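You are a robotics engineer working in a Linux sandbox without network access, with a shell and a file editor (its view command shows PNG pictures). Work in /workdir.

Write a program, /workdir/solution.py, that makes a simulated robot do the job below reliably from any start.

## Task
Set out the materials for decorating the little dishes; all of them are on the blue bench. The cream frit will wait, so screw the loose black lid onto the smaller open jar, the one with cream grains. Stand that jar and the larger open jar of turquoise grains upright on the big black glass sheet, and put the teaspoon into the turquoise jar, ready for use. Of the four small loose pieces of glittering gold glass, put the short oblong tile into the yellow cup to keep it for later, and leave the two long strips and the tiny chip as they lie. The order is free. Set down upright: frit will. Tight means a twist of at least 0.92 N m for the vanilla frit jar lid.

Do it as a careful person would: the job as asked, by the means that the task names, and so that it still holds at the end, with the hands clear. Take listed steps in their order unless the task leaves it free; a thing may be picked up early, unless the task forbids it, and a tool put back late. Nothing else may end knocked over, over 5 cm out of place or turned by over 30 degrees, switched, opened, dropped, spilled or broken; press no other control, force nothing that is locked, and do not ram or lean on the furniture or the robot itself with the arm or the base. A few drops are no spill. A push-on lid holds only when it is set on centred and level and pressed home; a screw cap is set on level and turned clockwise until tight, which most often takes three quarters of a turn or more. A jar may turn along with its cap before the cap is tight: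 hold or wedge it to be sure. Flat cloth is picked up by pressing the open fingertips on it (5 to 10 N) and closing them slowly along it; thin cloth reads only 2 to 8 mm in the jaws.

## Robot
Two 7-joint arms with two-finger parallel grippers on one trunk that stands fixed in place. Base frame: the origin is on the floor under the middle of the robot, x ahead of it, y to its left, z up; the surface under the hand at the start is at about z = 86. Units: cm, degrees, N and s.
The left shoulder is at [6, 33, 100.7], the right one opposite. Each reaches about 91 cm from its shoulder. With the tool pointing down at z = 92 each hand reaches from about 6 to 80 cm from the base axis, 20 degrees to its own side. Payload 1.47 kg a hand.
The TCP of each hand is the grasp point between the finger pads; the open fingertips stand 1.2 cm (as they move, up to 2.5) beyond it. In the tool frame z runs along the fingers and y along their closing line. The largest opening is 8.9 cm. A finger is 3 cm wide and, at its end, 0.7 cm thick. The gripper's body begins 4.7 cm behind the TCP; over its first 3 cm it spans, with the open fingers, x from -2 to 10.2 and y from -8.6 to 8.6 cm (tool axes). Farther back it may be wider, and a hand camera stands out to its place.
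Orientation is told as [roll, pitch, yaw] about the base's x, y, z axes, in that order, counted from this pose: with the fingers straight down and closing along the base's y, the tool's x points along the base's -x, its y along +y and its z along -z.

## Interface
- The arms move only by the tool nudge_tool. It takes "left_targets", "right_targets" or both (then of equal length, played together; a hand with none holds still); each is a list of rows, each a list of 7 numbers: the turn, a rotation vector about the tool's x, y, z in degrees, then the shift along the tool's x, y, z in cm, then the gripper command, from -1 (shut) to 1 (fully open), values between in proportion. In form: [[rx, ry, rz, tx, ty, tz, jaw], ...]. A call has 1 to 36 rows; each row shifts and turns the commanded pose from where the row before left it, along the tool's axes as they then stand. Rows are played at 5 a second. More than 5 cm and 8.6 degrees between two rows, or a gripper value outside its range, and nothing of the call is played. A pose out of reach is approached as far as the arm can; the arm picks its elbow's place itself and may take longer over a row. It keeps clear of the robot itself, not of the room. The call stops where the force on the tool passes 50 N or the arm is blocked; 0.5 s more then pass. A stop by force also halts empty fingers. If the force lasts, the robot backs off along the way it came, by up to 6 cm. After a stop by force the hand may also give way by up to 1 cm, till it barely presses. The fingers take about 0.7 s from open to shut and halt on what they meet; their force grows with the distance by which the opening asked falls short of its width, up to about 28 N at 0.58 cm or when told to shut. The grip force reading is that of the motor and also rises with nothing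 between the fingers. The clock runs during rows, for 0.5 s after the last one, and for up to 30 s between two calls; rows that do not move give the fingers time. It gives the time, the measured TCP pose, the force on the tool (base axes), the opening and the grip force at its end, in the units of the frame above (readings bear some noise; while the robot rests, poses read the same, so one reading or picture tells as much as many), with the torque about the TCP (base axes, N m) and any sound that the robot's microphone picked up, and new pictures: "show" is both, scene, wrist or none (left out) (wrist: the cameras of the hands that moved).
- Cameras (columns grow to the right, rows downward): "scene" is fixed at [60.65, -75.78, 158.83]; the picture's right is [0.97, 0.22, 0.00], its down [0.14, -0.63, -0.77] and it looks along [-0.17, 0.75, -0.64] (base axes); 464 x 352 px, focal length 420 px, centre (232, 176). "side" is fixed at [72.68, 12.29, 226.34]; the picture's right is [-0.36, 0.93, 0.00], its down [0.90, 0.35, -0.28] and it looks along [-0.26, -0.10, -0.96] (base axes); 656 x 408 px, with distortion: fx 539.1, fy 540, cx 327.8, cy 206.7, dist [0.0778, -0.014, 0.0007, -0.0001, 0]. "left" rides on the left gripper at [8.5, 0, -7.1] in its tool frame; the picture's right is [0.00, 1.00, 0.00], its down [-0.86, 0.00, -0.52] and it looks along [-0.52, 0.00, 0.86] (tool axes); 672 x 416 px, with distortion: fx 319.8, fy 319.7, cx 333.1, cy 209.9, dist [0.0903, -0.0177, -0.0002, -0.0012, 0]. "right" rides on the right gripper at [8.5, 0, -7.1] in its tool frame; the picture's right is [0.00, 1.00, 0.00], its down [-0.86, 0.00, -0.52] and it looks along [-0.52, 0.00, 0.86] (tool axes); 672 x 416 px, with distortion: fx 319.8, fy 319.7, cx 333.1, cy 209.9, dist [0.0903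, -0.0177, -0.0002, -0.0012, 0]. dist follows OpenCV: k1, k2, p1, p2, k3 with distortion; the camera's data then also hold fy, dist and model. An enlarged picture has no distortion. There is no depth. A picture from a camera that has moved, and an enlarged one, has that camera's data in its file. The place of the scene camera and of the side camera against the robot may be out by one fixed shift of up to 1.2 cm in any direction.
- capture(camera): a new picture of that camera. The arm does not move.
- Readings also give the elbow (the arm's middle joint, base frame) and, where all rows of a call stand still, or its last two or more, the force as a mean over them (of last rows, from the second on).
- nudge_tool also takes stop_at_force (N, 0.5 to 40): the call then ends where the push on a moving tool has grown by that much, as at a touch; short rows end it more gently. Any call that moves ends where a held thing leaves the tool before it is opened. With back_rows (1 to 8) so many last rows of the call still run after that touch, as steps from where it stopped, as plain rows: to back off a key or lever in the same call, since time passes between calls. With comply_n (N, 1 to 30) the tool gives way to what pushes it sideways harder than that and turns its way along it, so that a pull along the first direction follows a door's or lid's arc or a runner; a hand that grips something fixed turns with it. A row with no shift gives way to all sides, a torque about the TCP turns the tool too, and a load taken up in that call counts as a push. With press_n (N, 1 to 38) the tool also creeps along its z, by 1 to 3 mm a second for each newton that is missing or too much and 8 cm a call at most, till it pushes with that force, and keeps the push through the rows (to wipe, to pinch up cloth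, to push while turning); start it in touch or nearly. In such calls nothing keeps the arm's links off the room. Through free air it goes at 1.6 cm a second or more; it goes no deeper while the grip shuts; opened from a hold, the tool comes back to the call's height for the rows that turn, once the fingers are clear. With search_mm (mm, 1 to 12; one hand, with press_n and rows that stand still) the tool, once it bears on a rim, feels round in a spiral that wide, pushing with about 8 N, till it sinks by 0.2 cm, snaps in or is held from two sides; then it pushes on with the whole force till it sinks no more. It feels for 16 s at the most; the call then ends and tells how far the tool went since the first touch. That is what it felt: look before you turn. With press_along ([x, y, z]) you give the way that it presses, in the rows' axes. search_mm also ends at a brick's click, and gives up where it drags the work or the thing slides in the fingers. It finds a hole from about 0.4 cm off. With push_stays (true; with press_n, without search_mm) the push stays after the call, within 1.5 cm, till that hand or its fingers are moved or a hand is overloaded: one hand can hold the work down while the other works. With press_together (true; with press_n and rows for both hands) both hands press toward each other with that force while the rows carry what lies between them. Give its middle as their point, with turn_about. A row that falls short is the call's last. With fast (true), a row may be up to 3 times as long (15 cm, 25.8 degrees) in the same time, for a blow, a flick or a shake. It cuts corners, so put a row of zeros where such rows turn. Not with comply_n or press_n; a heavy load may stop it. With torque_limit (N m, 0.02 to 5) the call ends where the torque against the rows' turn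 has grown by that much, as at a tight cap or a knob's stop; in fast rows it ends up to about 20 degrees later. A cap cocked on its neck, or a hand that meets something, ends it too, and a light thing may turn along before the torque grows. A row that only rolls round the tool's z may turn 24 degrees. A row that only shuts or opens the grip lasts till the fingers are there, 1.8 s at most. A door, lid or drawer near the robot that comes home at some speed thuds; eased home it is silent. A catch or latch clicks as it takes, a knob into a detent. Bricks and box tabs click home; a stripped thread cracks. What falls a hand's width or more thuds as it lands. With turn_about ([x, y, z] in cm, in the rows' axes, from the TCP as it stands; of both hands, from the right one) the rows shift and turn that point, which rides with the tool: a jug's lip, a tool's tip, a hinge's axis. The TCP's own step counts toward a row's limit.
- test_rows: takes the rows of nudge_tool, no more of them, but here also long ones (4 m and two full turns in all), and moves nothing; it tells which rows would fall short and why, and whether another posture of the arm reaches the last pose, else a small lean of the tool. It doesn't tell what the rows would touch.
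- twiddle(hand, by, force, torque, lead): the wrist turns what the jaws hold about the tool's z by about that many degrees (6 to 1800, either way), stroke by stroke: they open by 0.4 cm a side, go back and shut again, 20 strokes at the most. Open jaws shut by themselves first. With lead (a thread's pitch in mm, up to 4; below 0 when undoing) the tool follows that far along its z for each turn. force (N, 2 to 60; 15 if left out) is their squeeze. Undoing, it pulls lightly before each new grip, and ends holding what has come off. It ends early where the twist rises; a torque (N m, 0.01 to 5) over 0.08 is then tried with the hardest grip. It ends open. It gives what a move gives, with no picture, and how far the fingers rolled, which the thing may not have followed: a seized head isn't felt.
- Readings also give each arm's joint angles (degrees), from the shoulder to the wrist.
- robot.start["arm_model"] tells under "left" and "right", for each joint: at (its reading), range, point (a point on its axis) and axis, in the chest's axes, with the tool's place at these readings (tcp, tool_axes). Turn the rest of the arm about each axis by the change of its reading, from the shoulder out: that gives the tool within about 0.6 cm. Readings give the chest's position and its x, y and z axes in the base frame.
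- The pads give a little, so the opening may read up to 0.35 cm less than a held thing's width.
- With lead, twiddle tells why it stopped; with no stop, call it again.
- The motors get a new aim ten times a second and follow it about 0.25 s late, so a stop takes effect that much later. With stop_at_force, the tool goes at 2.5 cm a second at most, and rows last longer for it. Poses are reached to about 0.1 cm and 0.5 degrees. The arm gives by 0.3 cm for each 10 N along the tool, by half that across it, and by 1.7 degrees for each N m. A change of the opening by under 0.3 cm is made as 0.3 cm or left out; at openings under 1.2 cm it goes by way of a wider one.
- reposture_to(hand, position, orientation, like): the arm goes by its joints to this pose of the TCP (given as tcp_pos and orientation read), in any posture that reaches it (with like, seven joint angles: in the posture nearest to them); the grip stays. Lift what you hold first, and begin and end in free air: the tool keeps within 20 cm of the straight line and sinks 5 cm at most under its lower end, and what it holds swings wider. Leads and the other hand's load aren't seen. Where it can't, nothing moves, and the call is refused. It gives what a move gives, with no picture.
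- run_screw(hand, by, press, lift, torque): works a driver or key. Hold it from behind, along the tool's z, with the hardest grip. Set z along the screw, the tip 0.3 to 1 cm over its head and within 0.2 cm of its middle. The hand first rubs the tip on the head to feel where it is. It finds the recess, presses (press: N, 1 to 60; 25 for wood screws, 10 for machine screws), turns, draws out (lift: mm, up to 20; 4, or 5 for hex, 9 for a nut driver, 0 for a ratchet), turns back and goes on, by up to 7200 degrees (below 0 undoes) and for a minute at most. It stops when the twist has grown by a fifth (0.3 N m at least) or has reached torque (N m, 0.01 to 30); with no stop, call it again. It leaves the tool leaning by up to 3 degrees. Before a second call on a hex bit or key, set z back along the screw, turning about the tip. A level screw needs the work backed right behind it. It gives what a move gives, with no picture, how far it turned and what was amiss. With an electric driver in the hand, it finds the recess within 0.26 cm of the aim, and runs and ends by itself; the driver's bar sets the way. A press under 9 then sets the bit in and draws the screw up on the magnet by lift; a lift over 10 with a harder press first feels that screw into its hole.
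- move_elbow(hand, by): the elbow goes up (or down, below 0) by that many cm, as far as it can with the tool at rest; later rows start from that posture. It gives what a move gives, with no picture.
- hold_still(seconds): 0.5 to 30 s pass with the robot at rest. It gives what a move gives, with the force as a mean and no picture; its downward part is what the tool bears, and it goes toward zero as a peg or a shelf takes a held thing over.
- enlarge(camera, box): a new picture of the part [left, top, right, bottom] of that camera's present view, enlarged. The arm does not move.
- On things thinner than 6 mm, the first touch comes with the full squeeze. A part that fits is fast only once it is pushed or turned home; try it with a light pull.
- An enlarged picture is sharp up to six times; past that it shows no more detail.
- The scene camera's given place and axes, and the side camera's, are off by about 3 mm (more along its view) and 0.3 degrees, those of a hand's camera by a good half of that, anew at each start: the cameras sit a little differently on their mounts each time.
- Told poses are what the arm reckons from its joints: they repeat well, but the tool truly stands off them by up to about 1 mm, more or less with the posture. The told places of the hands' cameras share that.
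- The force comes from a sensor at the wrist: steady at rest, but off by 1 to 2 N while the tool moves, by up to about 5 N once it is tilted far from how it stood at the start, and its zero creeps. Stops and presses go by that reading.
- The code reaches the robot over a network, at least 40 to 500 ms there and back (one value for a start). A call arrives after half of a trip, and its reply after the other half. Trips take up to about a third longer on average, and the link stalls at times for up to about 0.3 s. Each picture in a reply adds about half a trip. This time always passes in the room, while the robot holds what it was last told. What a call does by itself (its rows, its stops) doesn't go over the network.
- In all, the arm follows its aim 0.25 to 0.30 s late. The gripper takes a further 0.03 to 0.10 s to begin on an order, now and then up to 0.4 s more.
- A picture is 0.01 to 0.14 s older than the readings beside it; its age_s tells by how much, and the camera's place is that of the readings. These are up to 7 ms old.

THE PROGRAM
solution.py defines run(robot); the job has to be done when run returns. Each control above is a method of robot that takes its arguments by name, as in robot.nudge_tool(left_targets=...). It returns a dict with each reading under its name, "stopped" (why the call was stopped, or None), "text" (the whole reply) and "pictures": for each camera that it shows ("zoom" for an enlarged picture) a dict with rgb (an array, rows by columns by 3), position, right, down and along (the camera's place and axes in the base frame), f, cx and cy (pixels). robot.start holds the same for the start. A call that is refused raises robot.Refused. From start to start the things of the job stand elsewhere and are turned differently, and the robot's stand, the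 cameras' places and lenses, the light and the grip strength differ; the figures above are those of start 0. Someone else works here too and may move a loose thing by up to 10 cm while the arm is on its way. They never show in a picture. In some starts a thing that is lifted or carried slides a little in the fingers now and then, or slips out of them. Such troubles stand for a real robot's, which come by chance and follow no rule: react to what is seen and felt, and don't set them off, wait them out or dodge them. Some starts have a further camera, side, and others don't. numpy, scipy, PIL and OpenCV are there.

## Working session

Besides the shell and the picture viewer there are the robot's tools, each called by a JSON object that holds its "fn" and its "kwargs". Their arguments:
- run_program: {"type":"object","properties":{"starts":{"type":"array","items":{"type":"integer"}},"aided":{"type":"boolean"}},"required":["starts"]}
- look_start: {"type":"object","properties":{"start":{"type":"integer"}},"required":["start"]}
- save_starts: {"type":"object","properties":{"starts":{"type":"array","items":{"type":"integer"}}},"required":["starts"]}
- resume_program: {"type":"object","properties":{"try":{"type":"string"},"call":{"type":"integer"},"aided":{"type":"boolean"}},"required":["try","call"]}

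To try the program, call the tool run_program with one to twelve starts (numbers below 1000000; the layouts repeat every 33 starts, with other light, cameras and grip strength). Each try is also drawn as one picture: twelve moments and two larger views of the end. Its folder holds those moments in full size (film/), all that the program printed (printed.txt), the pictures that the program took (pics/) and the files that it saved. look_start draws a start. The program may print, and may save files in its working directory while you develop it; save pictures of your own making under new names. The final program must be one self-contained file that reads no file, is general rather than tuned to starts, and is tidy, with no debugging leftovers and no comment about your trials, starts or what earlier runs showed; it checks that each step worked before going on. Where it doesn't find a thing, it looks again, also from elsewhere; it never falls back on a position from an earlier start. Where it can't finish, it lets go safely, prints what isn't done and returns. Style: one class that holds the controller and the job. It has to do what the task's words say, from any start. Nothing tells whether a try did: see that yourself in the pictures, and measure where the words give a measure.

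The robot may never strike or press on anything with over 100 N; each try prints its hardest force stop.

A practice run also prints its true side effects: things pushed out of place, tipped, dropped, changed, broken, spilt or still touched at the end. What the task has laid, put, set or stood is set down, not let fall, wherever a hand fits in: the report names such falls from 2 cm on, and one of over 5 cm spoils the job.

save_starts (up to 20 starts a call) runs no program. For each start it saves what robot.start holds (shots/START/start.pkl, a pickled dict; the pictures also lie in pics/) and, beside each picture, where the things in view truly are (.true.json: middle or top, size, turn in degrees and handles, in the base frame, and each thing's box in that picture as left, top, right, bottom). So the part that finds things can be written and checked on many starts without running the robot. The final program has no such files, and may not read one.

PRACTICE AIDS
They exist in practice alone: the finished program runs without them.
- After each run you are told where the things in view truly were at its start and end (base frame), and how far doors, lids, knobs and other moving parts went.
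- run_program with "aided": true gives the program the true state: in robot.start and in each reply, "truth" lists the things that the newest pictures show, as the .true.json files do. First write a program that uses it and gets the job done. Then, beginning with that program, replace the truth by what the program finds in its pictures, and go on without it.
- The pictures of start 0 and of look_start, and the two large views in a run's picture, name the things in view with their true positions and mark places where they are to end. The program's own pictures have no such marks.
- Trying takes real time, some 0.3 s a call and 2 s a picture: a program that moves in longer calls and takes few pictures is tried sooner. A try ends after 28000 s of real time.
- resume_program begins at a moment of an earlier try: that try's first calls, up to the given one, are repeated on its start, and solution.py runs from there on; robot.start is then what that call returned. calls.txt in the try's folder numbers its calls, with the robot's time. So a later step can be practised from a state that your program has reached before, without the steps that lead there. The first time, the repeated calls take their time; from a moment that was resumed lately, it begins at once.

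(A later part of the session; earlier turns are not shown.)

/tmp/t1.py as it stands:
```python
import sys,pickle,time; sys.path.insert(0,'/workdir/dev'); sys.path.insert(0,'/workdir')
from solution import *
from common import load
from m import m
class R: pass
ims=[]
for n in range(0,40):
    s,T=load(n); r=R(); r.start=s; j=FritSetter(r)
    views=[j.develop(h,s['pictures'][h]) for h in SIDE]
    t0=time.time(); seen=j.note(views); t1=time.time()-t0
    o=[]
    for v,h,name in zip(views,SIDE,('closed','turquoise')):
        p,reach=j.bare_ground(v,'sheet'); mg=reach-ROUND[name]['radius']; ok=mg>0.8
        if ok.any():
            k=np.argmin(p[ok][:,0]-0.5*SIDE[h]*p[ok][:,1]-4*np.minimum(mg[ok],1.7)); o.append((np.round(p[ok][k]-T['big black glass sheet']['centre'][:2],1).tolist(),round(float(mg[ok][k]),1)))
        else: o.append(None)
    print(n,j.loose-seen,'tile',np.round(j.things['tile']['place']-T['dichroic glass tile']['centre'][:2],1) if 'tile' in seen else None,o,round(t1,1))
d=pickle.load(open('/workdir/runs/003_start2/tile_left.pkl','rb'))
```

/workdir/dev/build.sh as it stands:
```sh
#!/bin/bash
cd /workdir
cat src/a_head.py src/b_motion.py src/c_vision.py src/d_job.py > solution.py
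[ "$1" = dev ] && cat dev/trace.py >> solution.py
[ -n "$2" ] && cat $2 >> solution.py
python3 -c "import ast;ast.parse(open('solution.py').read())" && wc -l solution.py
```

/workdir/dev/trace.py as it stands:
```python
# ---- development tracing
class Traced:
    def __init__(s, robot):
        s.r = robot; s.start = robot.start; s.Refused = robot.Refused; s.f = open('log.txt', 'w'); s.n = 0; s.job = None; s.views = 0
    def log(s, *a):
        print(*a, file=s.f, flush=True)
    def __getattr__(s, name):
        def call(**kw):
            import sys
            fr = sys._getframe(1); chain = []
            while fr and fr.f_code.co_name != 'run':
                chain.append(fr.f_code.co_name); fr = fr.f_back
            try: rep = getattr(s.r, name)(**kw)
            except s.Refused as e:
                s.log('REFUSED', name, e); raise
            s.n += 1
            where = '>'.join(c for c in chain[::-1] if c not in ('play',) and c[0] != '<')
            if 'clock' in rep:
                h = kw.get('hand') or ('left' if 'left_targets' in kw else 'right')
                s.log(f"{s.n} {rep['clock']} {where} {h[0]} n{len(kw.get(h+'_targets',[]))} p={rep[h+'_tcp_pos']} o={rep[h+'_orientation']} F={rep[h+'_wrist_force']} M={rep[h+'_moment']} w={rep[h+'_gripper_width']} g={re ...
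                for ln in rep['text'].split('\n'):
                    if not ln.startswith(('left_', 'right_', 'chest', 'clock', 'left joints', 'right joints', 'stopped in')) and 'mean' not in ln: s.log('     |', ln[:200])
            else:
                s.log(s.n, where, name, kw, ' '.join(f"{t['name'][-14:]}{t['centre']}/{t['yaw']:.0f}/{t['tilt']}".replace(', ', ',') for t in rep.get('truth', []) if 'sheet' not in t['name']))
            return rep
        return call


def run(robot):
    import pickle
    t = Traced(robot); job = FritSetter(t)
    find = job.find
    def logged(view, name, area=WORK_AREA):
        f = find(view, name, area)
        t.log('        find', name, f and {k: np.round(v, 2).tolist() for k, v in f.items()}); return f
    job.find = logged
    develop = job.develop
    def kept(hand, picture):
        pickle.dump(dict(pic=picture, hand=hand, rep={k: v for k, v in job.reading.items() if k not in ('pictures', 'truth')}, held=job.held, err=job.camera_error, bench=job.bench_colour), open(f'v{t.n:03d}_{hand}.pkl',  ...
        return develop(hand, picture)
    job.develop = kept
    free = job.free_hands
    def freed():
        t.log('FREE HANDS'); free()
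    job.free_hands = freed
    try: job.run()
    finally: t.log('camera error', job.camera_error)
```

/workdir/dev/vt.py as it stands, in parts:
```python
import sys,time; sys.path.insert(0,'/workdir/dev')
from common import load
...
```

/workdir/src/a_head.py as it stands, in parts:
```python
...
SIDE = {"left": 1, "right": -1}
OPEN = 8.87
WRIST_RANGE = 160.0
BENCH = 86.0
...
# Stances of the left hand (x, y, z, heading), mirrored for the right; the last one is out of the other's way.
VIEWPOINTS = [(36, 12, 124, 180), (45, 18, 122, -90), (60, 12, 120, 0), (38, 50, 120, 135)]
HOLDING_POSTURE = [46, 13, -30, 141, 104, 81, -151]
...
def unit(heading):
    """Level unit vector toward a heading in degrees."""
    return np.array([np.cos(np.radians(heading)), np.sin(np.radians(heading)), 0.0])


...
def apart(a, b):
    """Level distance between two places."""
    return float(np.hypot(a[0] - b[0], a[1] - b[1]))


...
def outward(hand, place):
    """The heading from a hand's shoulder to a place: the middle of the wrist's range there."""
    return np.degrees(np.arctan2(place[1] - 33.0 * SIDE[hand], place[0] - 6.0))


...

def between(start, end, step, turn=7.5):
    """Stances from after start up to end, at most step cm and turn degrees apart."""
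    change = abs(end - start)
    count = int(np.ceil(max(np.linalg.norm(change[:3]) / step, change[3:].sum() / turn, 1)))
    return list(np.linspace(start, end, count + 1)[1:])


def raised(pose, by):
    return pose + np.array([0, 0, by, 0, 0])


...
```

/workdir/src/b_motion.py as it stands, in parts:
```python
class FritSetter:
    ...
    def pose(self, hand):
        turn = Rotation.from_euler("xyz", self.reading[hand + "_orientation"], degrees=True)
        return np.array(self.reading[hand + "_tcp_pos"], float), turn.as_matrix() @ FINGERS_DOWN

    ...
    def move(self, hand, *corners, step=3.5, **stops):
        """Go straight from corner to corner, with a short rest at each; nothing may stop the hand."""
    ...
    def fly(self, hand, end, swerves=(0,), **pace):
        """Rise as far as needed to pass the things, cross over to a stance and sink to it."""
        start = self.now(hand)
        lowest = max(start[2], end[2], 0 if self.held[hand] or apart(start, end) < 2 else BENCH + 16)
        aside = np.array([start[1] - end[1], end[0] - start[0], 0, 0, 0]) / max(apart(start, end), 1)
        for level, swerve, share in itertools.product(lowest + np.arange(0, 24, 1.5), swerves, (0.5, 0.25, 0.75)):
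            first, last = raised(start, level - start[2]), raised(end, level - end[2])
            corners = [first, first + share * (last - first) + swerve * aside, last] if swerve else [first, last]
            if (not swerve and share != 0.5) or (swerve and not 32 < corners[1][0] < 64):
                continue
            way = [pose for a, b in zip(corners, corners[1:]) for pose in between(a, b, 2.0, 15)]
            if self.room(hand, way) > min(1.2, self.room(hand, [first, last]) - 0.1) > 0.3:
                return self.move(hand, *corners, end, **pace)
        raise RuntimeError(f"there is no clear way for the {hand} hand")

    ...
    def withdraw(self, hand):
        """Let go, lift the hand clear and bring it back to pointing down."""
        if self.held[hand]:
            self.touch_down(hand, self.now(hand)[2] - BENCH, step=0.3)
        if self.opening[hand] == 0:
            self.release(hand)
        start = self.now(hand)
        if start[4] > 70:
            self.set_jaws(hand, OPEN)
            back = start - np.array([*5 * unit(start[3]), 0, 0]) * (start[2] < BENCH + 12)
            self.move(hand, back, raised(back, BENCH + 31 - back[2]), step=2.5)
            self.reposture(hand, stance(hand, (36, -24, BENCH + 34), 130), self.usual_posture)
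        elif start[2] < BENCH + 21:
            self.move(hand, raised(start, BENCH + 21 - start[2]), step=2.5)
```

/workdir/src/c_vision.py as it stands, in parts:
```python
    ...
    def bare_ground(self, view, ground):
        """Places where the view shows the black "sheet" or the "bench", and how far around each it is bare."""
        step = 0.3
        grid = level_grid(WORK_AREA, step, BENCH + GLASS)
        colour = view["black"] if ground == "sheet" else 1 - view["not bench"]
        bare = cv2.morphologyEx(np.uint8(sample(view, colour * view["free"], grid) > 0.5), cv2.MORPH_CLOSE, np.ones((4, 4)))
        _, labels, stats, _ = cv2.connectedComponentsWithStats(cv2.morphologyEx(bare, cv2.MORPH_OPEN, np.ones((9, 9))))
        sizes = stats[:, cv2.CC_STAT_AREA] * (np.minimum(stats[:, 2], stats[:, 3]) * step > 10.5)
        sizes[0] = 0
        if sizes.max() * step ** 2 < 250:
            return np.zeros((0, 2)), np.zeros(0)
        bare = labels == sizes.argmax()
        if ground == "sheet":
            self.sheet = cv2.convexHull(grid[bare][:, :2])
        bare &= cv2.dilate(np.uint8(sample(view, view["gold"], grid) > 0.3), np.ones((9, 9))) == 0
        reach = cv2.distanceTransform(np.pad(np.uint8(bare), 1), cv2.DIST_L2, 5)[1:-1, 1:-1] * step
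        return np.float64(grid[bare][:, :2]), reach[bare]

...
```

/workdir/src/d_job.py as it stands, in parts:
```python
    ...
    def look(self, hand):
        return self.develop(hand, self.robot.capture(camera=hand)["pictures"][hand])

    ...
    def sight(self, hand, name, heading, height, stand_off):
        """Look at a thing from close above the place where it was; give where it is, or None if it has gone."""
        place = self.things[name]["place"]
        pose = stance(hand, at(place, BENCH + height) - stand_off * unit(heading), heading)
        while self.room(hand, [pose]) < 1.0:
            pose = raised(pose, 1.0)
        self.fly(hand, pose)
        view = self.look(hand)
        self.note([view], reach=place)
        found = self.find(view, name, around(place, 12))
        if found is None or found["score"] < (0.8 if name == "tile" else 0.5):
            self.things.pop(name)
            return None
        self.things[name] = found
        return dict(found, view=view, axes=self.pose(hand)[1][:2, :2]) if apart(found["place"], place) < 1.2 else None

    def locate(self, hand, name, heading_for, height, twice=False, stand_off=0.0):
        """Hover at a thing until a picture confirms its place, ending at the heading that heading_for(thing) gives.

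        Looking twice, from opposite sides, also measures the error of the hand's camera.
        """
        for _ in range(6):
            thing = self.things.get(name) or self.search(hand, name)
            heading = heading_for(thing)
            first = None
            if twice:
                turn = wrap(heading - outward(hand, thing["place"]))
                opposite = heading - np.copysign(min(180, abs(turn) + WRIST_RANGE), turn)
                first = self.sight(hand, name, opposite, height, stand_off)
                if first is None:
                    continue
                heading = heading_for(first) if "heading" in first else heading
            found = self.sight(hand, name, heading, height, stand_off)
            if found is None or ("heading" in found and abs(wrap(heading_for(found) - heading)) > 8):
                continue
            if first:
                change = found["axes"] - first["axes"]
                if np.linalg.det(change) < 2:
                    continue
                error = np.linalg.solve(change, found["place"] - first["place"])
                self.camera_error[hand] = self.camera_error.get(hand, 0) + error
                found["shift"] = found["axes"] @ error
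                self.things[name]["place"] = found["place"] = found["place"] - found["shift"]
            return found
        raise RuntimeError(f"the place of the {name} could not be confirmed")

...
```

```bash
cd /workdir; sed -i 's/self.sheet = cv2.convexHull(grid\[bare\]\[:, :2\])/self.sheet = cv2.convexHull(grid[bare, :2].copy())/' src/c_vision.py; dev/build.sh dev; wc -l src/*; python3 /tmp/t1.py
```

```text
1016 solution.py
  158 src/a_head.py
  203 src/b_motion.py
  236 src/c_vision.py
  370 src/d_job.py
  967 total
0 set() tile [ 0.  -0.2] [([-6.9, 5.6], 1.7), ([-7.8, -14.2], 1.7)] 4.1
1 set() tile [-0.2  0.2] [([-7.2, 6.1], 1.7), ([-7.5, -14.0], 1.7)] 4.0
2 set() tile [-0.6  0.1] [([-7.5, 5.5], 1.7), ([-7.8, -14.0], 1.7)] 4.1
3 {'cup'} tile [-4.4  0.7] [([-7.2, 5.4], 1.7), ([-7.5, -13.2], 1.7)] 3.9
4 {'cup'} tile [-0.1  0.1] [([-7.2, 6.0], 1.7), ([-7.5, -14.1], 1.7)] 4.0
5 set() tile [-0.8 -0.3] [([-7.5, 7.4], 1.4), ([-8.1, -14.2], 1.7)] 4.3
6 {'cup'} tile [ 0.1 -0.5] [None, ([-8.1, -13.7], 1.7)] 4.2
7 set() tile [-0.1 -0.1] [([-6.9, 5.6], 1.7), ([-7.8, -14.2], 1.7)] 4.1
8 set() tile [ 0.1 -0.1] [([-6.9, 5.5], 1.7), ([-7.5, -14.0], 1.7)] 4.1
9 set() tile [ 0.1 -0.1] [([-7.2, 6.7], 1.7), ([-7.5, -13.4], 1.7)] 4.2
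10 {'spoon'} tile [-4.1  0.9] [([-6.9, 5.9], 1.7), ([-7.8, -14.2], 1.7)] 4.1
11 set() tile [-0.7  0.1] [([-7.5, 5.9], 1.7), ([-7.5, -13.9], 1.7)] 3.9
12 set() tile [-0.4  0. ] [([-6.0, 4.2], 1.7), ([-7.5, -14.1], 1.7)] 4.0
13 {'tile'} tile None [([-7.4, 5.9], 1.7), ([-7.4, -14.2], 1.7)] 4.0
14 set() tile [0.3 0.1] [([-6.9, 5.6], 1.7), ([-7.8, -13.9], 1.7)] 3.8
15 set() tile [-0.5 -0.4] [([-7.5, 5.2], 1.7), ([-7.2, -14.0], 1.7)] 3.9
16 set() tile [ 0. -4.] [([-7.1, 5.8], 1.7), ([-7.1, -7.7], 1.7)] 4.1
17 set() tile [-0.4  0.3] [([-8.1, -8.4], 1.7), ([-7.5, -13.8], 1.7)] 4.0
18 set() tile [-0.5  0.1] [([-7.5, 6.1], 1.7), ([-7.2, -14.3], 1.7)] 3.8
19 set() tile [-0.5  0.1] [([-7.5, 4.9], 1.7), ([-7.8, -14.3], 1.7)] 3.7
20 set() tile [-0.4  0.1] [([-7.5, 5.8], 1.7), ([-7.2, -14.0], 1.7)] 3.9
21 set() tile [-0.2  0.2] [([-7.2, 5.3], 1.7), ([-7.5, -13.9], 1.7)] 4.1
22 {'spoon'} tile [-0.2  0.2] [([-6.9, 5.3], 1.7), ([-7.5, -13.9], 1.7)] 3.9
23 {'cup'} tile [-3.8  0.8] [([-6.9, 5.7], 1.7), ([-7.5, -14.1], 1.7)] 4.1
24 set() tile [0.  0.2] [([-7.1, 6.1], 1.7), ([-8.0, -14.0], 1.7)] 4.4
25 set() tile [0.2 0.1] [([-6.9, 6.2], 1.7), ([-7.5, -14.2], 1.7)] 4.3
26 set() tile [0.1 0.1] [([-7.1, 6.1], 1.7), ([-7.7, -14.3], 1.7)] 4.3
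27 {'cup'} tile [-0.4 -0. ] [([-7.2, 5.5], 1.7), ([-7.8, -14.0], 1.7)] 4.5
28 set() tile [0.4 0.1] [([-4.5, 3.4], 1.7), ([-7.8, -10.7], 1.7)] 4.5
29 set() tile [-0.   0.6] [([-6.9, 5.9], 1.7), ([-7.5, -10.9], 1.7)] 4.1
30 set() tile [-0.1 -0.3] [([-6.9, 5.5], 1.7), ([-6.6, -14.0], 1.7)] 4.0
31 set() tile [-0.2 -0.1] [([-7.1, 5.4], 1.7), ([-7.1, -9.0], 1.7)] 4.0
32 set() tile [-0.1 -3.8] [([-7.5, 5.9], 1.7), ([-7.5, -14.2], 1.7)] 4.0
33 {'cup'} tile [-0.1 -0.1] [([-6.6, 5.9], 1.7), ([-7.5, -14.2], 1.7)] 4.3
34 set() tile [-0.1  0.9] [([-6.9, 6.1], 1.7), ([-7.5, -13.7], 1.7)] 4.3
35 set() tile [-4.2  1.1] [([-7.2, 5.8], 1.7), ([-7.2, -14.0], 1.7)] 4.4
36 {'cup'} tile [-0.   0.1] [([-7.2, 6.0], 1.7), ([-7.5, -14.1], 1.7)] 4.1
37 {'cup'} tile [-0.1 -0.1] [([-6.9, 5.4], 1.7), ([-7.5, -14.1], 1.7)] 4.0
38 set() tile [-0.3  0. ] [([-7.2, 5.6], 1.7), ([-7.5, -13.9], 1.7)] 4.1
39 set() tile [-0.3  0.2] [([-7.5, 5.8], 1.7), ([-7.2, -14.3], 1.7)] 4.2
```

```bash
cd /workdir; sed -i 's/VIEWPOINTS = \[(36, 12, 124, 180)/VIEWPOINTS = [(35, 12, 127, 180)/' src/a_head.py; dev/build.sh dev
```

```text
1016 solution.py
```

{"fn": "run_program", "kwargs": {"starts": [1], "aided": true}}

```text
start 1: the program ran to its end; ended at 796 s after 254 calls; force stops 0; side effects: none; picture: runs/010_start1/film.png
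truly, at the start (base frame, cm): dichroic glass tile middle [66.3, 13.7, 86.4], turned -123.0 degrees; frit cup middle [38.6, 40.0, 88.8], turned 88.0 degrees; vanilla frit jar middle [35.0, 3.8, 90.5], turned -54.0 degrees; big black glass sheet middle [66.4, -0.7, 86.1], turned -90.0 degrees; turquoise frit jar middle [40.7, -19.1, 91.5], turned 102.0 degrees; teaspoon middle [38.2, -33.1, 86.7], turned 136.0 degrees; vanilla frit jar lid middle [41.0, 14.0, 86.8], turned -90.0 degrees
truly, at the end (base frame, cm): dichroic glass tile middle [66.3, 13.7, 86.4], turned -123.0 degrees; frit cup middle [38.6, 40.0, 88.8], turned 88.0 degrees; vanilla frit jar middle [35.0, 3.8, 90.5], turned -54.0 degrees; big black glass sheet middle [66.4, -0.7, 86.1], turned -90.0 degrees; turquoise frit jar middle [40.7, -19.1, 91.5], turned 102.0 degrees; teaspoon middle [38.2, -33.1, 86.7], turned 136.0 degrees; vanilla frit jar lid middle [41.0, 14.0, 86.8], turned -90.0 degrees; wide dichroic glass strip middle [63.5, 12.9, 86.4], turned 129.0 degrees; thin dichroic glass strip middle [67.5, 11.5, 86.4], turned 45.0 degrees; clear glass square middle [58.5, -45.5, 86.1], turned -93.0 degrees; black glass square middle [58.5, -57.5, 86.1], turned -89.0 degrees; white glass square middle [58.5, -33.5, 86.1], turned -88.0 degrees; fused white glass blank middle [57.2, -70.5, 86.3], turned -92.0 degrees
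Setback in keep_tile: the left hand fell short of its aim
Setback in keep_tile: the left hand fell short of its aim
Setback in keep_tile: the left hand fell short of its aim
Setback in stand_turquoise: the place of the turquoise could not be confirmed
Setback in stand_turquoise: the place of the turquoise could not be confirmed
Setback in stand_turquoise: the place of the turquoise could not be confirmed
Setback in start_lid: the place of the lid could not be confirmed
Setback in start_lid: the place of the lid could not be confirmed
Setback in start_lid: the place of the lid could not be confirmed
Setback in keep_tile: the left hand fell short of its aim
Setback in keep_tile: the left hand fell short of its aim
Setback in keep_tile: the left hand fell short of its aim
Setback in stand_turquoise: the left hand fell short of its aim
Setback in stand_turquoise: the left hand fell short of its aim
Setback in stand_turquoise: the left hand fell short of its aim
Setback in start_lid: the place of the lid could not be confirmed
Setback in start_lid: the place of the lid could not be confirmed
Setback in start_lid: the place of the lid could not be confirmed
Not done: the tile is not in the cup; the turquoise jar is not on the sheet; the spoon is not in the turquoise jar; the lid is not on its jar; the lid is not tight; the cream jar is not on the sheet.
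```

```bash
cd /workdir; head -120 runs/010_start1/log.txt | cut -c1-260
```

```text
        find cup {'place': [38.66, 40.11], 'score': 0.79, 'grown': -0.04}
        find cup None
        find lid {'place': [40.97, 14.1], 'score': 0.87, 'grown': -0.02}
        find lid {'place': [41.01, 13.92], 'score': 0.91, 'grown': 0.02}
        find spoon {'place': [38.08, -32.59], 'heading': 135.87, 'score': 0.92}
        find spoon {'place': [38.1, -33.2], 'heading': 135.57, 'score': 0.97}
        find tile {'place': [66.06, 13.86], 'heading': 54.84, 'score': 0.77}
        find tile {'place': [62.17, 14.17], 'heading': 130.33, 'score': 0.71}
        find turquoise {'place': [40.63, -18.8], 'score': 0.7, 'grown': -0.06}
        find turquoise {'place': [40.72, -19.27], 'score': 1.0, 'grown': 0.02}
        find vanilla {'place': [35.05, 3.9], 'score': 0.97, 'grown': 0.02}
        find vanilla {'place': [35.01, 3.8], 'score': 0.77, 'grown': 0.05}
1 12.0 keep_tile>take_turn>park>to_viewpoint>fly>move r n36 p=[37.56,-44.48,122.75] o=[0.0,-0.2,95.9] F=[-0.1,0.1,0.1] M=[-0.02,0.0,0.0] w=8.88 g=0.1 q7=69 
2 14.8 keep_tile>take_turn>park>to_viewpoint>fly>move r n10 p=[37.99,-50.03,119.96] o=[0.0,0.1,44.8] F=[0.1,0.0,0.3] M=[-0.01,0.01,0.0] w=8.88 g=0.0 q7=111 
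3 16.6 keep_tile>set_jaws>rest l n2 p=[29.31,12.93,126.63] o=[0.0,0.0,0.0] F=[0.1,-0.1,0.1] M=[0.01,0.02,0.0] w=2.37 g=0.0 q7=-136 
4 19.0 keep_tile>locate>sight>fly>move l n22 p=[50.17,13.57,126.58] o=[0.0,-0.1,31.1] F=[-0.1,0.0,0.1] M=[0.0,0.01,0.0] w=2.37 g=0.1 q7=-128 
     | left hand out of reach, approached as far as the arm can: row 7 (row 7: the arm is stretched; short by 2.5 cm and 4.0 degrees)
FREE HANDS
5 20.0 keep_tile>locate>sight>fly>move l n16 p=[50.39,13.58,126.45] o=[-0.1,-0.1,31.6] F=[0.1,0.0,0.0] M=[0.0,0.01,0.0] w=2.37 g=0.0 q7=-128 
     | left hand out of reach, approached as far as the arm can: row 1 (row 1: the arm is stretched; short by 3.0 cm and 4.0 degrees)
FREE HANDS
6 20.9 keep_tile>locate>sight>fly>move l n16 p=[50.48,13.61,126.44] o=[-0.1,-0.1,31.6] F=[-0.1,-0.1,0.0] M=[0.01,0.0,0.0] w=2.37 g=0.0 q7=-128 
     | left hand out of reach, approached as far as the arm can: row 1 (row 1: the arm is stretched; short by 3.0 cm and 4.0 degrees)
FREE HANDS
7 28.9 stand_turquoise>stand_jar>take_turn>park>to_viewpoint>fly>move l n36 p=[38.48,47.98,126.4] o=[0.0,-0.1,-59.4] F=[0.0,-0.1,0.1] M=[0.02,0.0,0.0] w=2.37 g=0.0 q7=101 
8 30.9 stand_turquoise>stand_jar>take_turn>park>to_viewpoint>fly>move l n6 p=[37.81,49.88,119.94] o=[-0.2,0.0,-44.7] F=[0.1,0.1,0.2] M=[-0.01,0.02,0.0] w=2.37 g=0.1 q7=115 
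9 38.9 stand_turquoise>stand_jar>free_spots>surveys>to_viewpoint>fly>move r n36 p=[35.81,-20.11,127.05] o=[-0.2,-0.1,-67.4] F=[0.1,0.0,0.2] M=[0.0,0.0,-0.01] w=8.88 g=0.1 q7=-85 
10 41.6 stand_turquoise>stand_jar>free_spots>surveys>to_viewpoint>fly>move r n10 p=[35.21,-12.0,127.05] o=[-0.1,0.2,-0.2] F=[0.1,-0.1,0.4] M=[0.02,0.02,0.0] w=8.88 g=0.0 q7=-142 
11 stand_turquoise>stand_jar>free_spots>surveys>look capture {'camera': 'right'} oic glass tile[66.3,13.7,86.4]/-123/0 frit cup[38.6,40.0,88.8]/88/0 nilla frit jar[35.0,3.8,90.5]/-54/0 uoise frit jar[40.7,-19.1,91.5]/102/0 teaspoon[38.2,-33.1,86.7]/136/0 ar gl
        find cup None
        find lid {'place': [41.0, 13.91], 'score': 0.9, 'grown': 0.01}
        find spoon {'place': [38.11, -33.19], 'heading': 135.6, 'score': 0.96}
        find tile {'place': [66.24, 10.72], 'heading': 42.62, 'score': 0.67}
        find turquoise {'place': [40.69, -19.28], 'score': 1.0, 'grown': 0.01}
        find vanilla {'place': [35.0, 3.73], 'score': 0.82, 'grown': 0.06}
12 45.5 stand_turquoise>stand_jar>carry>take_round>set_jaws>rest r n2 p=[35.21,-12.01,127.06] o=[-0.1,0.2,-0.3] F=[0.1,0.0,0.4] M=[0.01,0.02,0.0] w=8.4 g=0.0 q7=-142 
13 53.3 stand_turquoise>stand_jar>carry>take_round>locate>sight>fly>move r n35 p=[40.75,-19.32,105.22] o=[-0.3,0.0,171.4] F=[0.0,0.1,0.5] M=[-0.03,0.01,0.0] w=8.4 g=0.1 q7=32 
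14 stand_turquoise>stand_jar>carry>take_round>locate>sight>look capture {'camera': 'right'} oic glass tile[66.3,13.7,86.4]/-123/0 frit cup[38.6,40.0,88.8]/88/0 nilla frit jar[35.0,3.8,90.5]/-54/0 uoise frit jar[40.7,-19.1,91.5]/102/0 teaspoon[38.2,-33.1,86.7]/
        find spoon {'place': [38.16, -33.2], 'heading': 135.65, 'score': 0.94}
        find turquoise {'place': [40.51, -19.14], 'score': 1.0, 'grown': 0.05}
        find vanilla {'place': [34.85, 3.84], 'score': 0.72, 'grown': 0.05}
        find turquoise {'place': [40.51, -19.14], 'score': 1.0, 'grown': 0.05}
15 59.8 stand_turquoise>stand_jar>carry>take_round>locate>sight>fly>move r n25 p=[40.61,-19.1,105.26] o=[-0.2,-0.1,-8.6] F=[0.2,0.1,0.3] M=[-0.01,0.04,0.0] w=8.4 g=0.1 q7=-137 
16 stand_turquoise>stand_jar>carry>take_round>locate>sight>look capture {'camera': 'right'} oic glass tile[66.3,13.7,86.4]/-123/0 frit cup[38.6,40.0,88.8]/88/0 nilla frit jar[35.0,3.8,90.5]/-54/0 uoise frit jar[40.7,-19.1,91.5]/102/0 teaspoon[38.2,-33.1,86.7]/
        find spoon {'place': [38.06, -33.23], 'heading': 135.54, 'score': 0.97}
        find turquoise {'place': [40.71, -19.26], 'score': 0.99, 'grown': 0.05}
        find vanilla None
        find turquoise {'place': [40.71, -19.26], 'score': 0.99, 'grown': 0.04}
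17 66.2 stand_turquoise>stand_jar>carry>take_round>locate>sight>fly>move r n25 p=[40.86,-19.23,105.26] o=[-0.3,0.0,171.2] F=[0.1,0.1,0.2] M=[-0.02,0.01,0.0] w=8.4 g=0.0 q7=33 
18 stand_turquoise>stand_jar>carry>take_round>locate>sight>look capture {'camera': 'right'} oic glass tile[66.3,13.7,86.4]/-123/0 frit cup[38.6,40.0,88.8]/88/0 nilla frit jar[35.0,3.8,90.5]/-54/0 uoise frit jar[40.7,-19.1,91.5]/102/0 teaspoon[38.2,-33.1,86.7]/
        find spoon {'place': [38.14, -33.19], 'heading': 135.61, 'score': 0.95}
        find turquoise {'place': [40.5, -19.12], 'score': 1.0, 'grown': 0.06}
        find vanilla {'place': [34.86, 3.91], 'score': 0.71, 'grown': 0.04}
        find turquoise {'place': [40.5, -19.12], 'score': 1.0, 'grown': 0.06}
19 72.7 stand_turquoise>stand_jar>carry>take_round>locate>sight>fly>move r n25 p=[40.6,-19.07,105.25] o=[-0.2,0.1,-8.8] F=[0.1,0.1,0.6] M=[-0.02,0.02,0.01] w=8.4 g=0.1 q7=-137 
20 stand_turquoise>stand_jar>carry>take_round>locate>sight>look capture {'camera': 'right'} oic glass tile[66.3,13.7,86.4]/-123/0 frit cup[38.6,40.0,88.8]/88/0 nilla frit jar[35.0,3.8,90.5]/-54/0 uoise frit jar[40.7,-19.1,91.5]/102/0 teaspoon[38.2,-33.1,86.7]/
        find spoon {'place': [38.05, -33.25], 'heading': 135.53, 'score': 0.97}
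        find turquoise {'place': [40.7, -19.29], 'score': 0.98, 'grown': 0.04}
        find vanilla None
        find turquoise {'place': [40.7, -19.29], 'score': 0.98, 'grown': 0.05}
21 79.4 stand_turquoise>stand_jar>carry>take_round>locate>sight>fly>move r n26 p=[40.78,-19.27,105.27] o=[0.0,0.0,171.4] F=[0.1,0.1,0.3] M=[-0.01,0.01,0.01] w=8.4 g=0.0 q7=32 
22 stand_turquoise>stand_jar>carry>take_round>locate>sight>look capture {'camera': 'right'} oic glass tile[66.3,13.7,86.4]/-123/0 frit cup[38.6,40.0,88.8]/88/0 nilla frit jar[35.0,3.8,90.5]/-54/0 uoise frit jar[40.7,-19.1,91.5]/102/0 teaspoon[38.2,-33.1,86.7]/
        find spoon {'place': [38.15, -33.17], 'heading': 135.56, 'score': 0.95}
        find turquoise {'place': [40.51, -19.12], 'score': 1.0, 'grown': 0.06}
        find vanilla {'place': [34.86, 3.9], 'score': 0.71, 'grown': 0.05}
        find turquoise {'place': [40.51, -19.12], 'score': 1.0, 'grown': 0.06}
23 85.9 stand_turquoise>stand_jar>carry>take_round>locate>sight>fly>move r n25 p=[40.61,-19.1,105.26] o=[-0.1,0.0,-8.7] F=[0.1,0.2,0.2] M=[-0.03,0.02,0.0] w=8.4 g=0.1 q7=-137 
24 stand_turquoise>stand_jar>carry>take_round>locate>sight>look capture {'camera': 'right'} oic glass tile[66.3,13.7,86.4]/-123/0 frit cup[38.6,40.0,88.8]/88/0 nilla frit jar[35.0,3.8,90.5]/-54/0 uoise frit jar[40.7,-19.1,91.5]/102/0 teaspoon[38.2,-33.1,86.7]/
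        find spoon {'place': [38.06, -33.23], 'heading': 135.58, 'score': 0.97}
        find turquoise {'place': [40.7, -19.28], 'score': 1.0, 'grown': 0.04}
        find vanilla None
        find turquoise {'place': [40.7, -19.28], 'score': 1.0, 'grown': 0.04}
25 92.4 stand_turquoise>stand_jar>carry>take_round>locate>sight>fly>move r n25 p=[40.81,-19.33,105.26] o=[-0.2,0.0,171.1] F=[0.2,0.0,0.0] M=[0.0,0.03,0.01] w=8.4 g=0.0 q7=33 
26 stand_turquoise>stand_jar>carry>take_round>locate>sight>look capture {'camera': 'right'} oic glass tile[66.3,13.7,86.4]/-123/0 frit cup[38.6,40.0,88.8]/88/0 nilla frit jar[35.0,3.8,90.5]/-54/0 uoise frit jar[40.7,-19.1,91.5]/102/0 teaspoon[38.2,-33.1,86.7]/
        find spoon {'place': [38.15, -33.16], 'heading': 135.65, 'score': 0.94}
        find turquoise {'place': [40.51, -19.1], 'score': 1.0, 'grown': 0.06}
        find vanilla {'place': [34.83, 3.9], 'score': 0.73, 'grown': 0.05}
        find turquoise {'place': [40.51, -19.1], 'score': 1.0, 'grown': 0.06}
27 98.8 stand_turquoise>stand_jar>carry>take_round>locate>sight>fly>move r n25 p=[40.68,-19.12,105.28] o=[-0.1,0.1,-8.6] F=[0.0,0.1,0.0] M=[-0.01,0.01,0.01] w=8.4 g=0.0 q7=-137 
28 stand_turquoise>stand_jar>carry>take_round>locate>sight>look capture {'camera': 'right'} oic glass tile[66.3,13.7,86.4]/-123/0 frit cup[38.6,40.0,88.8]/88/0 nilla frit jar[35.0,3.8,90.5]/-54/0 uoise frit jar[40.7,-19.1,91.5]/102/0 teaspoon[38.2,-33.1,86.7]/
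        find spoon {'place': [38.09, -33.24], 'heading': 135.52, 'score': 0.97}
        find turquoise {'place': [40.73, -19.28], 'score': 0.99, 'grown': 0.04}
        find vanilla None
        find turquoise {'place': [40.73, -19.28], 'score': 0.99, 'grown': 0.04}
29 105.6 stand_turquoise>stand_jar>carry>take_round>locate>sight>fly>move r n26 p=[40.87,-19.28,105.26] o=[-0.1,-0.3,171.2] F=[-0.2,-0.2,0.2] M=[0.02,-0.02,0.01] w=8.4 g=0.0 q7=33 
30 stand_turquoise>stand_jar>carry>take_round>locate>sight>look capture {'camera': 'right'} oic glass tile[66.3,13.7,86.4]/-123/0 frit cup[38.6,40.0,88.8]/88/0 nilla frit jar[35.0,3.8,90.5]/-54/0 uoise frit jar[40.7,-19.1,91.5]/102/0 teaspoon[38.2,-33.1,86.7]/
        find spoon {'place': [38.17, -33.17], 'heading': 135.61, 'score': 0.95}
        find turquoise {'place': [40.51, -19.12], 'score': 1.0, 'grown': 0.06}
        find vanilla {'place': [34.82, 3.89], 'score': 0.73, 'grown': 0.05}
        find turquoise {'place': [40.51, -19.12], 'score': 1.0, 'grown': 0.06}
31 112.2 stand_turquoise>stand_jar>carry>take_round>locate>sight>fly>move r n26 p=[40.62,-19.14,105.2] o=[-0.1,-0.1,-8.6] F=[0.2,0.0,0.1] M=[0.0,0.04,0.01] w=8.4 g=0.1 q7=-137 
32 stand_turquoise>stand_jar>carry>take_round>locate>sight>look capture {'camera': 'right'} oic glass tile[66.3,13.7,86.4]/-123/0 frit cup[38.6,40.0,88.8]/88/0 nilla frit jar[35.0,3.8,90.5]/-54/0 uoise frit jar[40.7,-19.1,91.5]/102/0 teaspoon[38.2,-33.1,86.7]/
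        find spoon {'place': [38.08, -33.23], 'heading': 135.56, 'score': 0.96}
        find turquoise {'place': [40.72, -19.29], 'score': 0.99, 'grown': 0.04}
        find vanilla None
        find turquoise {'place': [40.72, -19.29], 'score': 0.99, 'grown': 0.04}
33 118.9 stand_turquoise>stand_jar>carry>take_round>locate>sight>fly>move r n26 p=[40.81,-19.3,105.25] o=[0.1,-0.3,171.2] F=[0.2,-0.1,0.2] M=[0.03,0.03,0.01] w=8.4 g=0.0 q7=32 
34 stand_turquoise>stand_jar>carry>take_round>locate>sight>look capture {'camera': 'right'} oic glass tile[66.3,13.7,86.4]/-123/0 frit cup[38.6,40.0,88.8]/88/0 nilla frit jar[35.0,3.8,90.5]/-54/0 uoise frit jar[40.7,-19.1,91.5]/102/0 teaspoon[38.2,-33.1,86.7]/
        find spoon {'place': [38.13, -33.16], 'heading': 135.64, 'score': 0.94}
        find turquoise {'place': [40.5, -19.11], 'score': 1.0, 'grown': 0.06}
        find vanilla {'place': [34.84, 3.92], 'score': 0.71, 'grown': 0.06}
        find turquoise {'place': [40.5, -19.11], 'score': 1.0, 'grown': 0.06}
35 125.5 stand_turquoise>stand_jar>carry>take_round>locate>sight>fly>move r n26 p=[40.67,-19.08,105.25] o=[-0.1,0.2,-8.4] F=[0.1,0.1,0.0] M=[-0.01,0.02,0.01] w=8.4 g=0.1 q7=-138 
36 stand_turquoise>stand_jar>carry>take_round>locate>sight>look capture {'camera': 'right'} oic glass tile[66.3,13.7,86.4]/-123/0 frit cup[38.6,40.0,88.8]/88/0 nilla frit jar[35.0,3.8,90.5]/-54/0 uoise frit jar[40.7,-19.1,91.5]/102/0 teaspoon[38.2,-33.1,86.7]/
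        find spoon {'place': [38.05, -33.26], 'heading': 135.54, 'score': 0.97}
        find turquoise {'place': [40.7, -19.29], 'score': 1.0, 'grown': 0.05}
        find vanilla None
        find turquoise {'place': [40.7, -19.29], 'score': 1.0, 'grown': 0.05}
FREE HANDS
37 127.4 freed>free_hands>withdraw>move r n2 p=[40.6,-19.11,106.96] o=[-0.1,0.2,-8.5] F=[0.3,0.2,0.0] M=[-0.02,0.04,0.01] w=8.4 g=0.0 q7=-138 
38 130.4 stand_turquoise>stand_jar>free_spots>surveys>to_viewpoint>fly>move r n11 p=[35.15,-11.96,126.95] o=[0.0,-0.1,-0.2] F=[0.0,-0.1,0.1] M=[0.01,0.0,0.02] w=8.4 g=0.1 q7=-139 
39 stand_turquoise>stand_jar>free_spots>surveys>look capture {'camera': 'right'} oic glass tile[66.3,13.7,86.4]/-123/0 frit cup[38.6,40.0,88.8]/88/0 nilla frit jar[35.0,3.8,90.5]/-54/0 uoise frit jar[40.7,-19.1,91.5]/102/0 teaspoon[38.2,-33.1,86.7]/136/0 ar gl
        find cup None
        find lid {'place': [41.02, 13.88], 'score': 0.9, 'grown': 0.01}
        find spoon {'place': [38.1, -33.2], 'heading': 135.62, 'score': 0.96}
        find tile {'place': [62.56, 14.48], 'heading': 125.86, 'score': 0.66}
        find turquoise {'place': [40.68, -19.29], 'score': 1.0, 'grown': 0.01}
        find vanilla {'place': [35.01, 3.72], 'score': 0.81, 'grown': 0.05}
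40 140.4 stand_turquoise>stand_jar>carry>take_round>locate>sight>fly>move r n35 p=[40.71,-19.31,105.21] o=[-0.1,0.0,171.3] F=[-0.1,0.0,0.1] M=[-0.01,-0.01,0.0] w=8.4 g=0.0 q7=37 
41 stand_turquoise>stand_jar>carry>take_round>locate>sight>look capture {'camera': 'right'} oic glass tile[66.3,13.7,86.4]/-123/0 frit cup[38.6,40.0,88.8]/88/0 nilla frit jar[35.0,3.8,90.5]/-54/0 uoise frit jar[40.7,-19.1,91.5]/102/0 teaspoon[38.2,-33.1,86.7]/
```

```bash
cd /workdir; python3 - <<'E'
def sub(f,a,b):
    s=open(f).read(); assert s.count(a)==1,(f,a,s.count(a)); open(f,'w').write(s.replace(a,b))
sub('src/a_head.py','''def between(start''','''def in_reach(hand, pose):
    """The stance itself or, where an upright hand cannot get to it, the nearest one toward the shoulder."""
    shoulder = SHOULDER * [1, SIDE[hand], 1]
    reach = np.sqrt(63.8 ** 2 - (pose[2] + 24.7 - shoulder[2]) ** 2) + 7.6
    return pose - np.array([*unit(outward(hand, pose)) * max(apart(pose, shoulder) - reach, 0), 0, 0])


def between(start''')
sub('src/a_head.py','place[1] - 33.0 * SIDE[hand], place[0] - 6.0)','place[1] - SHOULDER[1] * SIDE[hand], place[0] - SHOULDER[0])')
sub('src/a_head.py','OPEN = 8.87\n','SHOULDER = np.array([6.0, 33.0, 100.7])\nOPEN = 8.87\n')
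sub('src/a_head.py','(60, 12, 120, 0)','(58, 14, 113, 0)')
sub('src/b_motion.py','''        lowest = max(start[2], end[2], 0 if self.held[hand] or apart(start, end) < 2 else BENCH + 16)
''','''        lowest = max(min(start[2], end[2]), 0 if self.held[hand] or apart(start, end) < 6 else BENCH + 16)
''')
sub('src/b_motion.py','''            first, last = raised(start, level - start[2]), raised(end, level - end[2])
''','''            first, last = (in_reach(hand, raised(pose, level - pose[2])) if level > pose[2] else pose for pose in (start, end))
''')
sub('src/b_motion.py','self.move(hand, raised(start, BENCH + 21 - start[2]), step=2.5)','self.move(hand, raised(start, 2.0), in_reach(hand, raised(start, max(BENCH + 21 - start[2], 2.0))), step=2.5)')
sub('src/d_job.py','np.linalg.det(change) < 2','abs(np.linalg.det(change)) < 2')
sub('src/d_job.py','''        self.fly(hand, pose)
        view = self.look(hand)''','''        self.fly(hand, in_reach(hand, pose))
        view = self.look(hand)''')
sub('dev/trace.py','''        t.log('FREE HANDS'); free()
''','''        t.log('FREE HANDS'); free(); count.append(1)
        if len(count) > LIMIT: raise SystemExit
''')
sub('dev/trace.py','    free = job.free_hands\n','    free = job.free_hands; count = []\n')
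sub('dev/trace.py','    finally:','    except SystemExit: print("aborted")\n    finally:')
sub('dev/trace.py','class Traced:','LIMIT = 2\nclass Traced:')
sub('dev/trace.py',"""f"{t['name'][-14:]}{t['centre']}""","""f"{SHORT[t['name']]}{t['centre']}""")
sub('dev/trace.py',"if 'sheet' not in t['name']","if t['name'] in SHORT")
sub('dev/trace.py','class Traced:',"SHORT={'frit cup':'cup','vanilla frit jar lid':'lid','turquoise frit jar':'tur','vanilla frit jar':'van','teaspoon':'spn','dichroic glass tile':'tile'}\nclass Traced:")
sub('dev/trace.py',"where = '>'.join(c for c in chain[::-1] if c not in ('play',) and c[0] != '<')","where = '>'.join([c for c in chain[::-1] if c not in ('play','move','rest','look','stand_jar') and c[0] != '<'][-3:])")
E
cat > dev/sub.py <<'E'
def sub(f,a,b):
    f='/workdir/'+f; s=open(f).read(); assert s.count(a)==1,(f,a,s.count(a)); open(f,'w').write(s.replace(a,b))
A,B,C,D='src/a_head.py','src/b_motion.py','src/c_vision.py','src/d_job.py'
E
dev/build.sh dev
```

```text
1028 solution.py
```

{"fn": "run_program", "kwargs": {"starts": [1], "aided": true}}

```text
start 1: the program ran to its end; ended at 212 s after 79 calls; force stops 0; side effects: frit cup was pushed out of place; frit cup is still touched; picture: runs/011_start1/film.png
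truly, at the start (base frame, cm): dichroic glass tile middle [66.3, 13.7, 86.4], turned -123.0 degrees; frit cup middle [38.6, 40.0, 88.8], turned 88.0 degrees; vanilla frit jar middle [35.0, 3.8, 90.5], turned -54.0 degrees; big black glass sheet middle [66.4, -0.7, 86.1], turned -90.0 degrees; turquoise frit jar middle [40.7, -19.1, 91.5], turned 102.0 degrees; teaspoon middle [38.2, -33.1, 86.7], turned 136.0 degrees; vanilla frit jar lid middle [41.0, 14.0, 86.8], turned -90.0 degrees
truly, at the end (base frame, cm): dichroic glass tile middle [41.0, 14.5, 103.8], turned 104.0 degrees; frit cup middle [41.1, 13.9, 106.0], turned -40.0 degrees; vanilla frit jar middle [35.0, 3.8, 90.5], turned -54.0 degrees; big black glass sheet middle [66.4, -0.7, 86.1], turned -90.0 degrees; turquoise frit jar middle [59.0, -15.4, 91.8], turned 101.0 degrees; teaspoon middle [60.3, -17.0, 95.2], turned 131.0 degrees; vanilla frit jar lid middle [41.0, 14.0, 86.8], turned -90.0 degrees; wide dichroic glass strip middle [63.5, 12.9, 86.4], turned 129.0 degrees; thin dichroic glass strip middle [67.5, 11.5, 86.4], turned 45.0 degrees; clear glass square middle [58.5, -45.5, 86.1], turned -93.0 degrees; black glass square middle [58.5, -57.5, 86.1], turned -89.0 degrees; white glass square middle [58.5, -33.5, 86.1], turned -88.0 degrees; fused white glass blank middle [57.2, -70.5, 86.3], turned -92.0 degrees
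Setback in put_spoon: the spoon slipped out of the fingers
Setback in start_lid: the left hand was stopped: stopped in row 2 (left hand): the force on the tool changed by as much as was asked; the commanded pose now lies on the row's line, as far along as the tool got
Setback in start_lid: the left hand was stopped: stopped in row 2 (left hand): the force on the tool changed by as much as was asked; the commanded pose now lies on the row's line, as far along as the tool got
aborted
```

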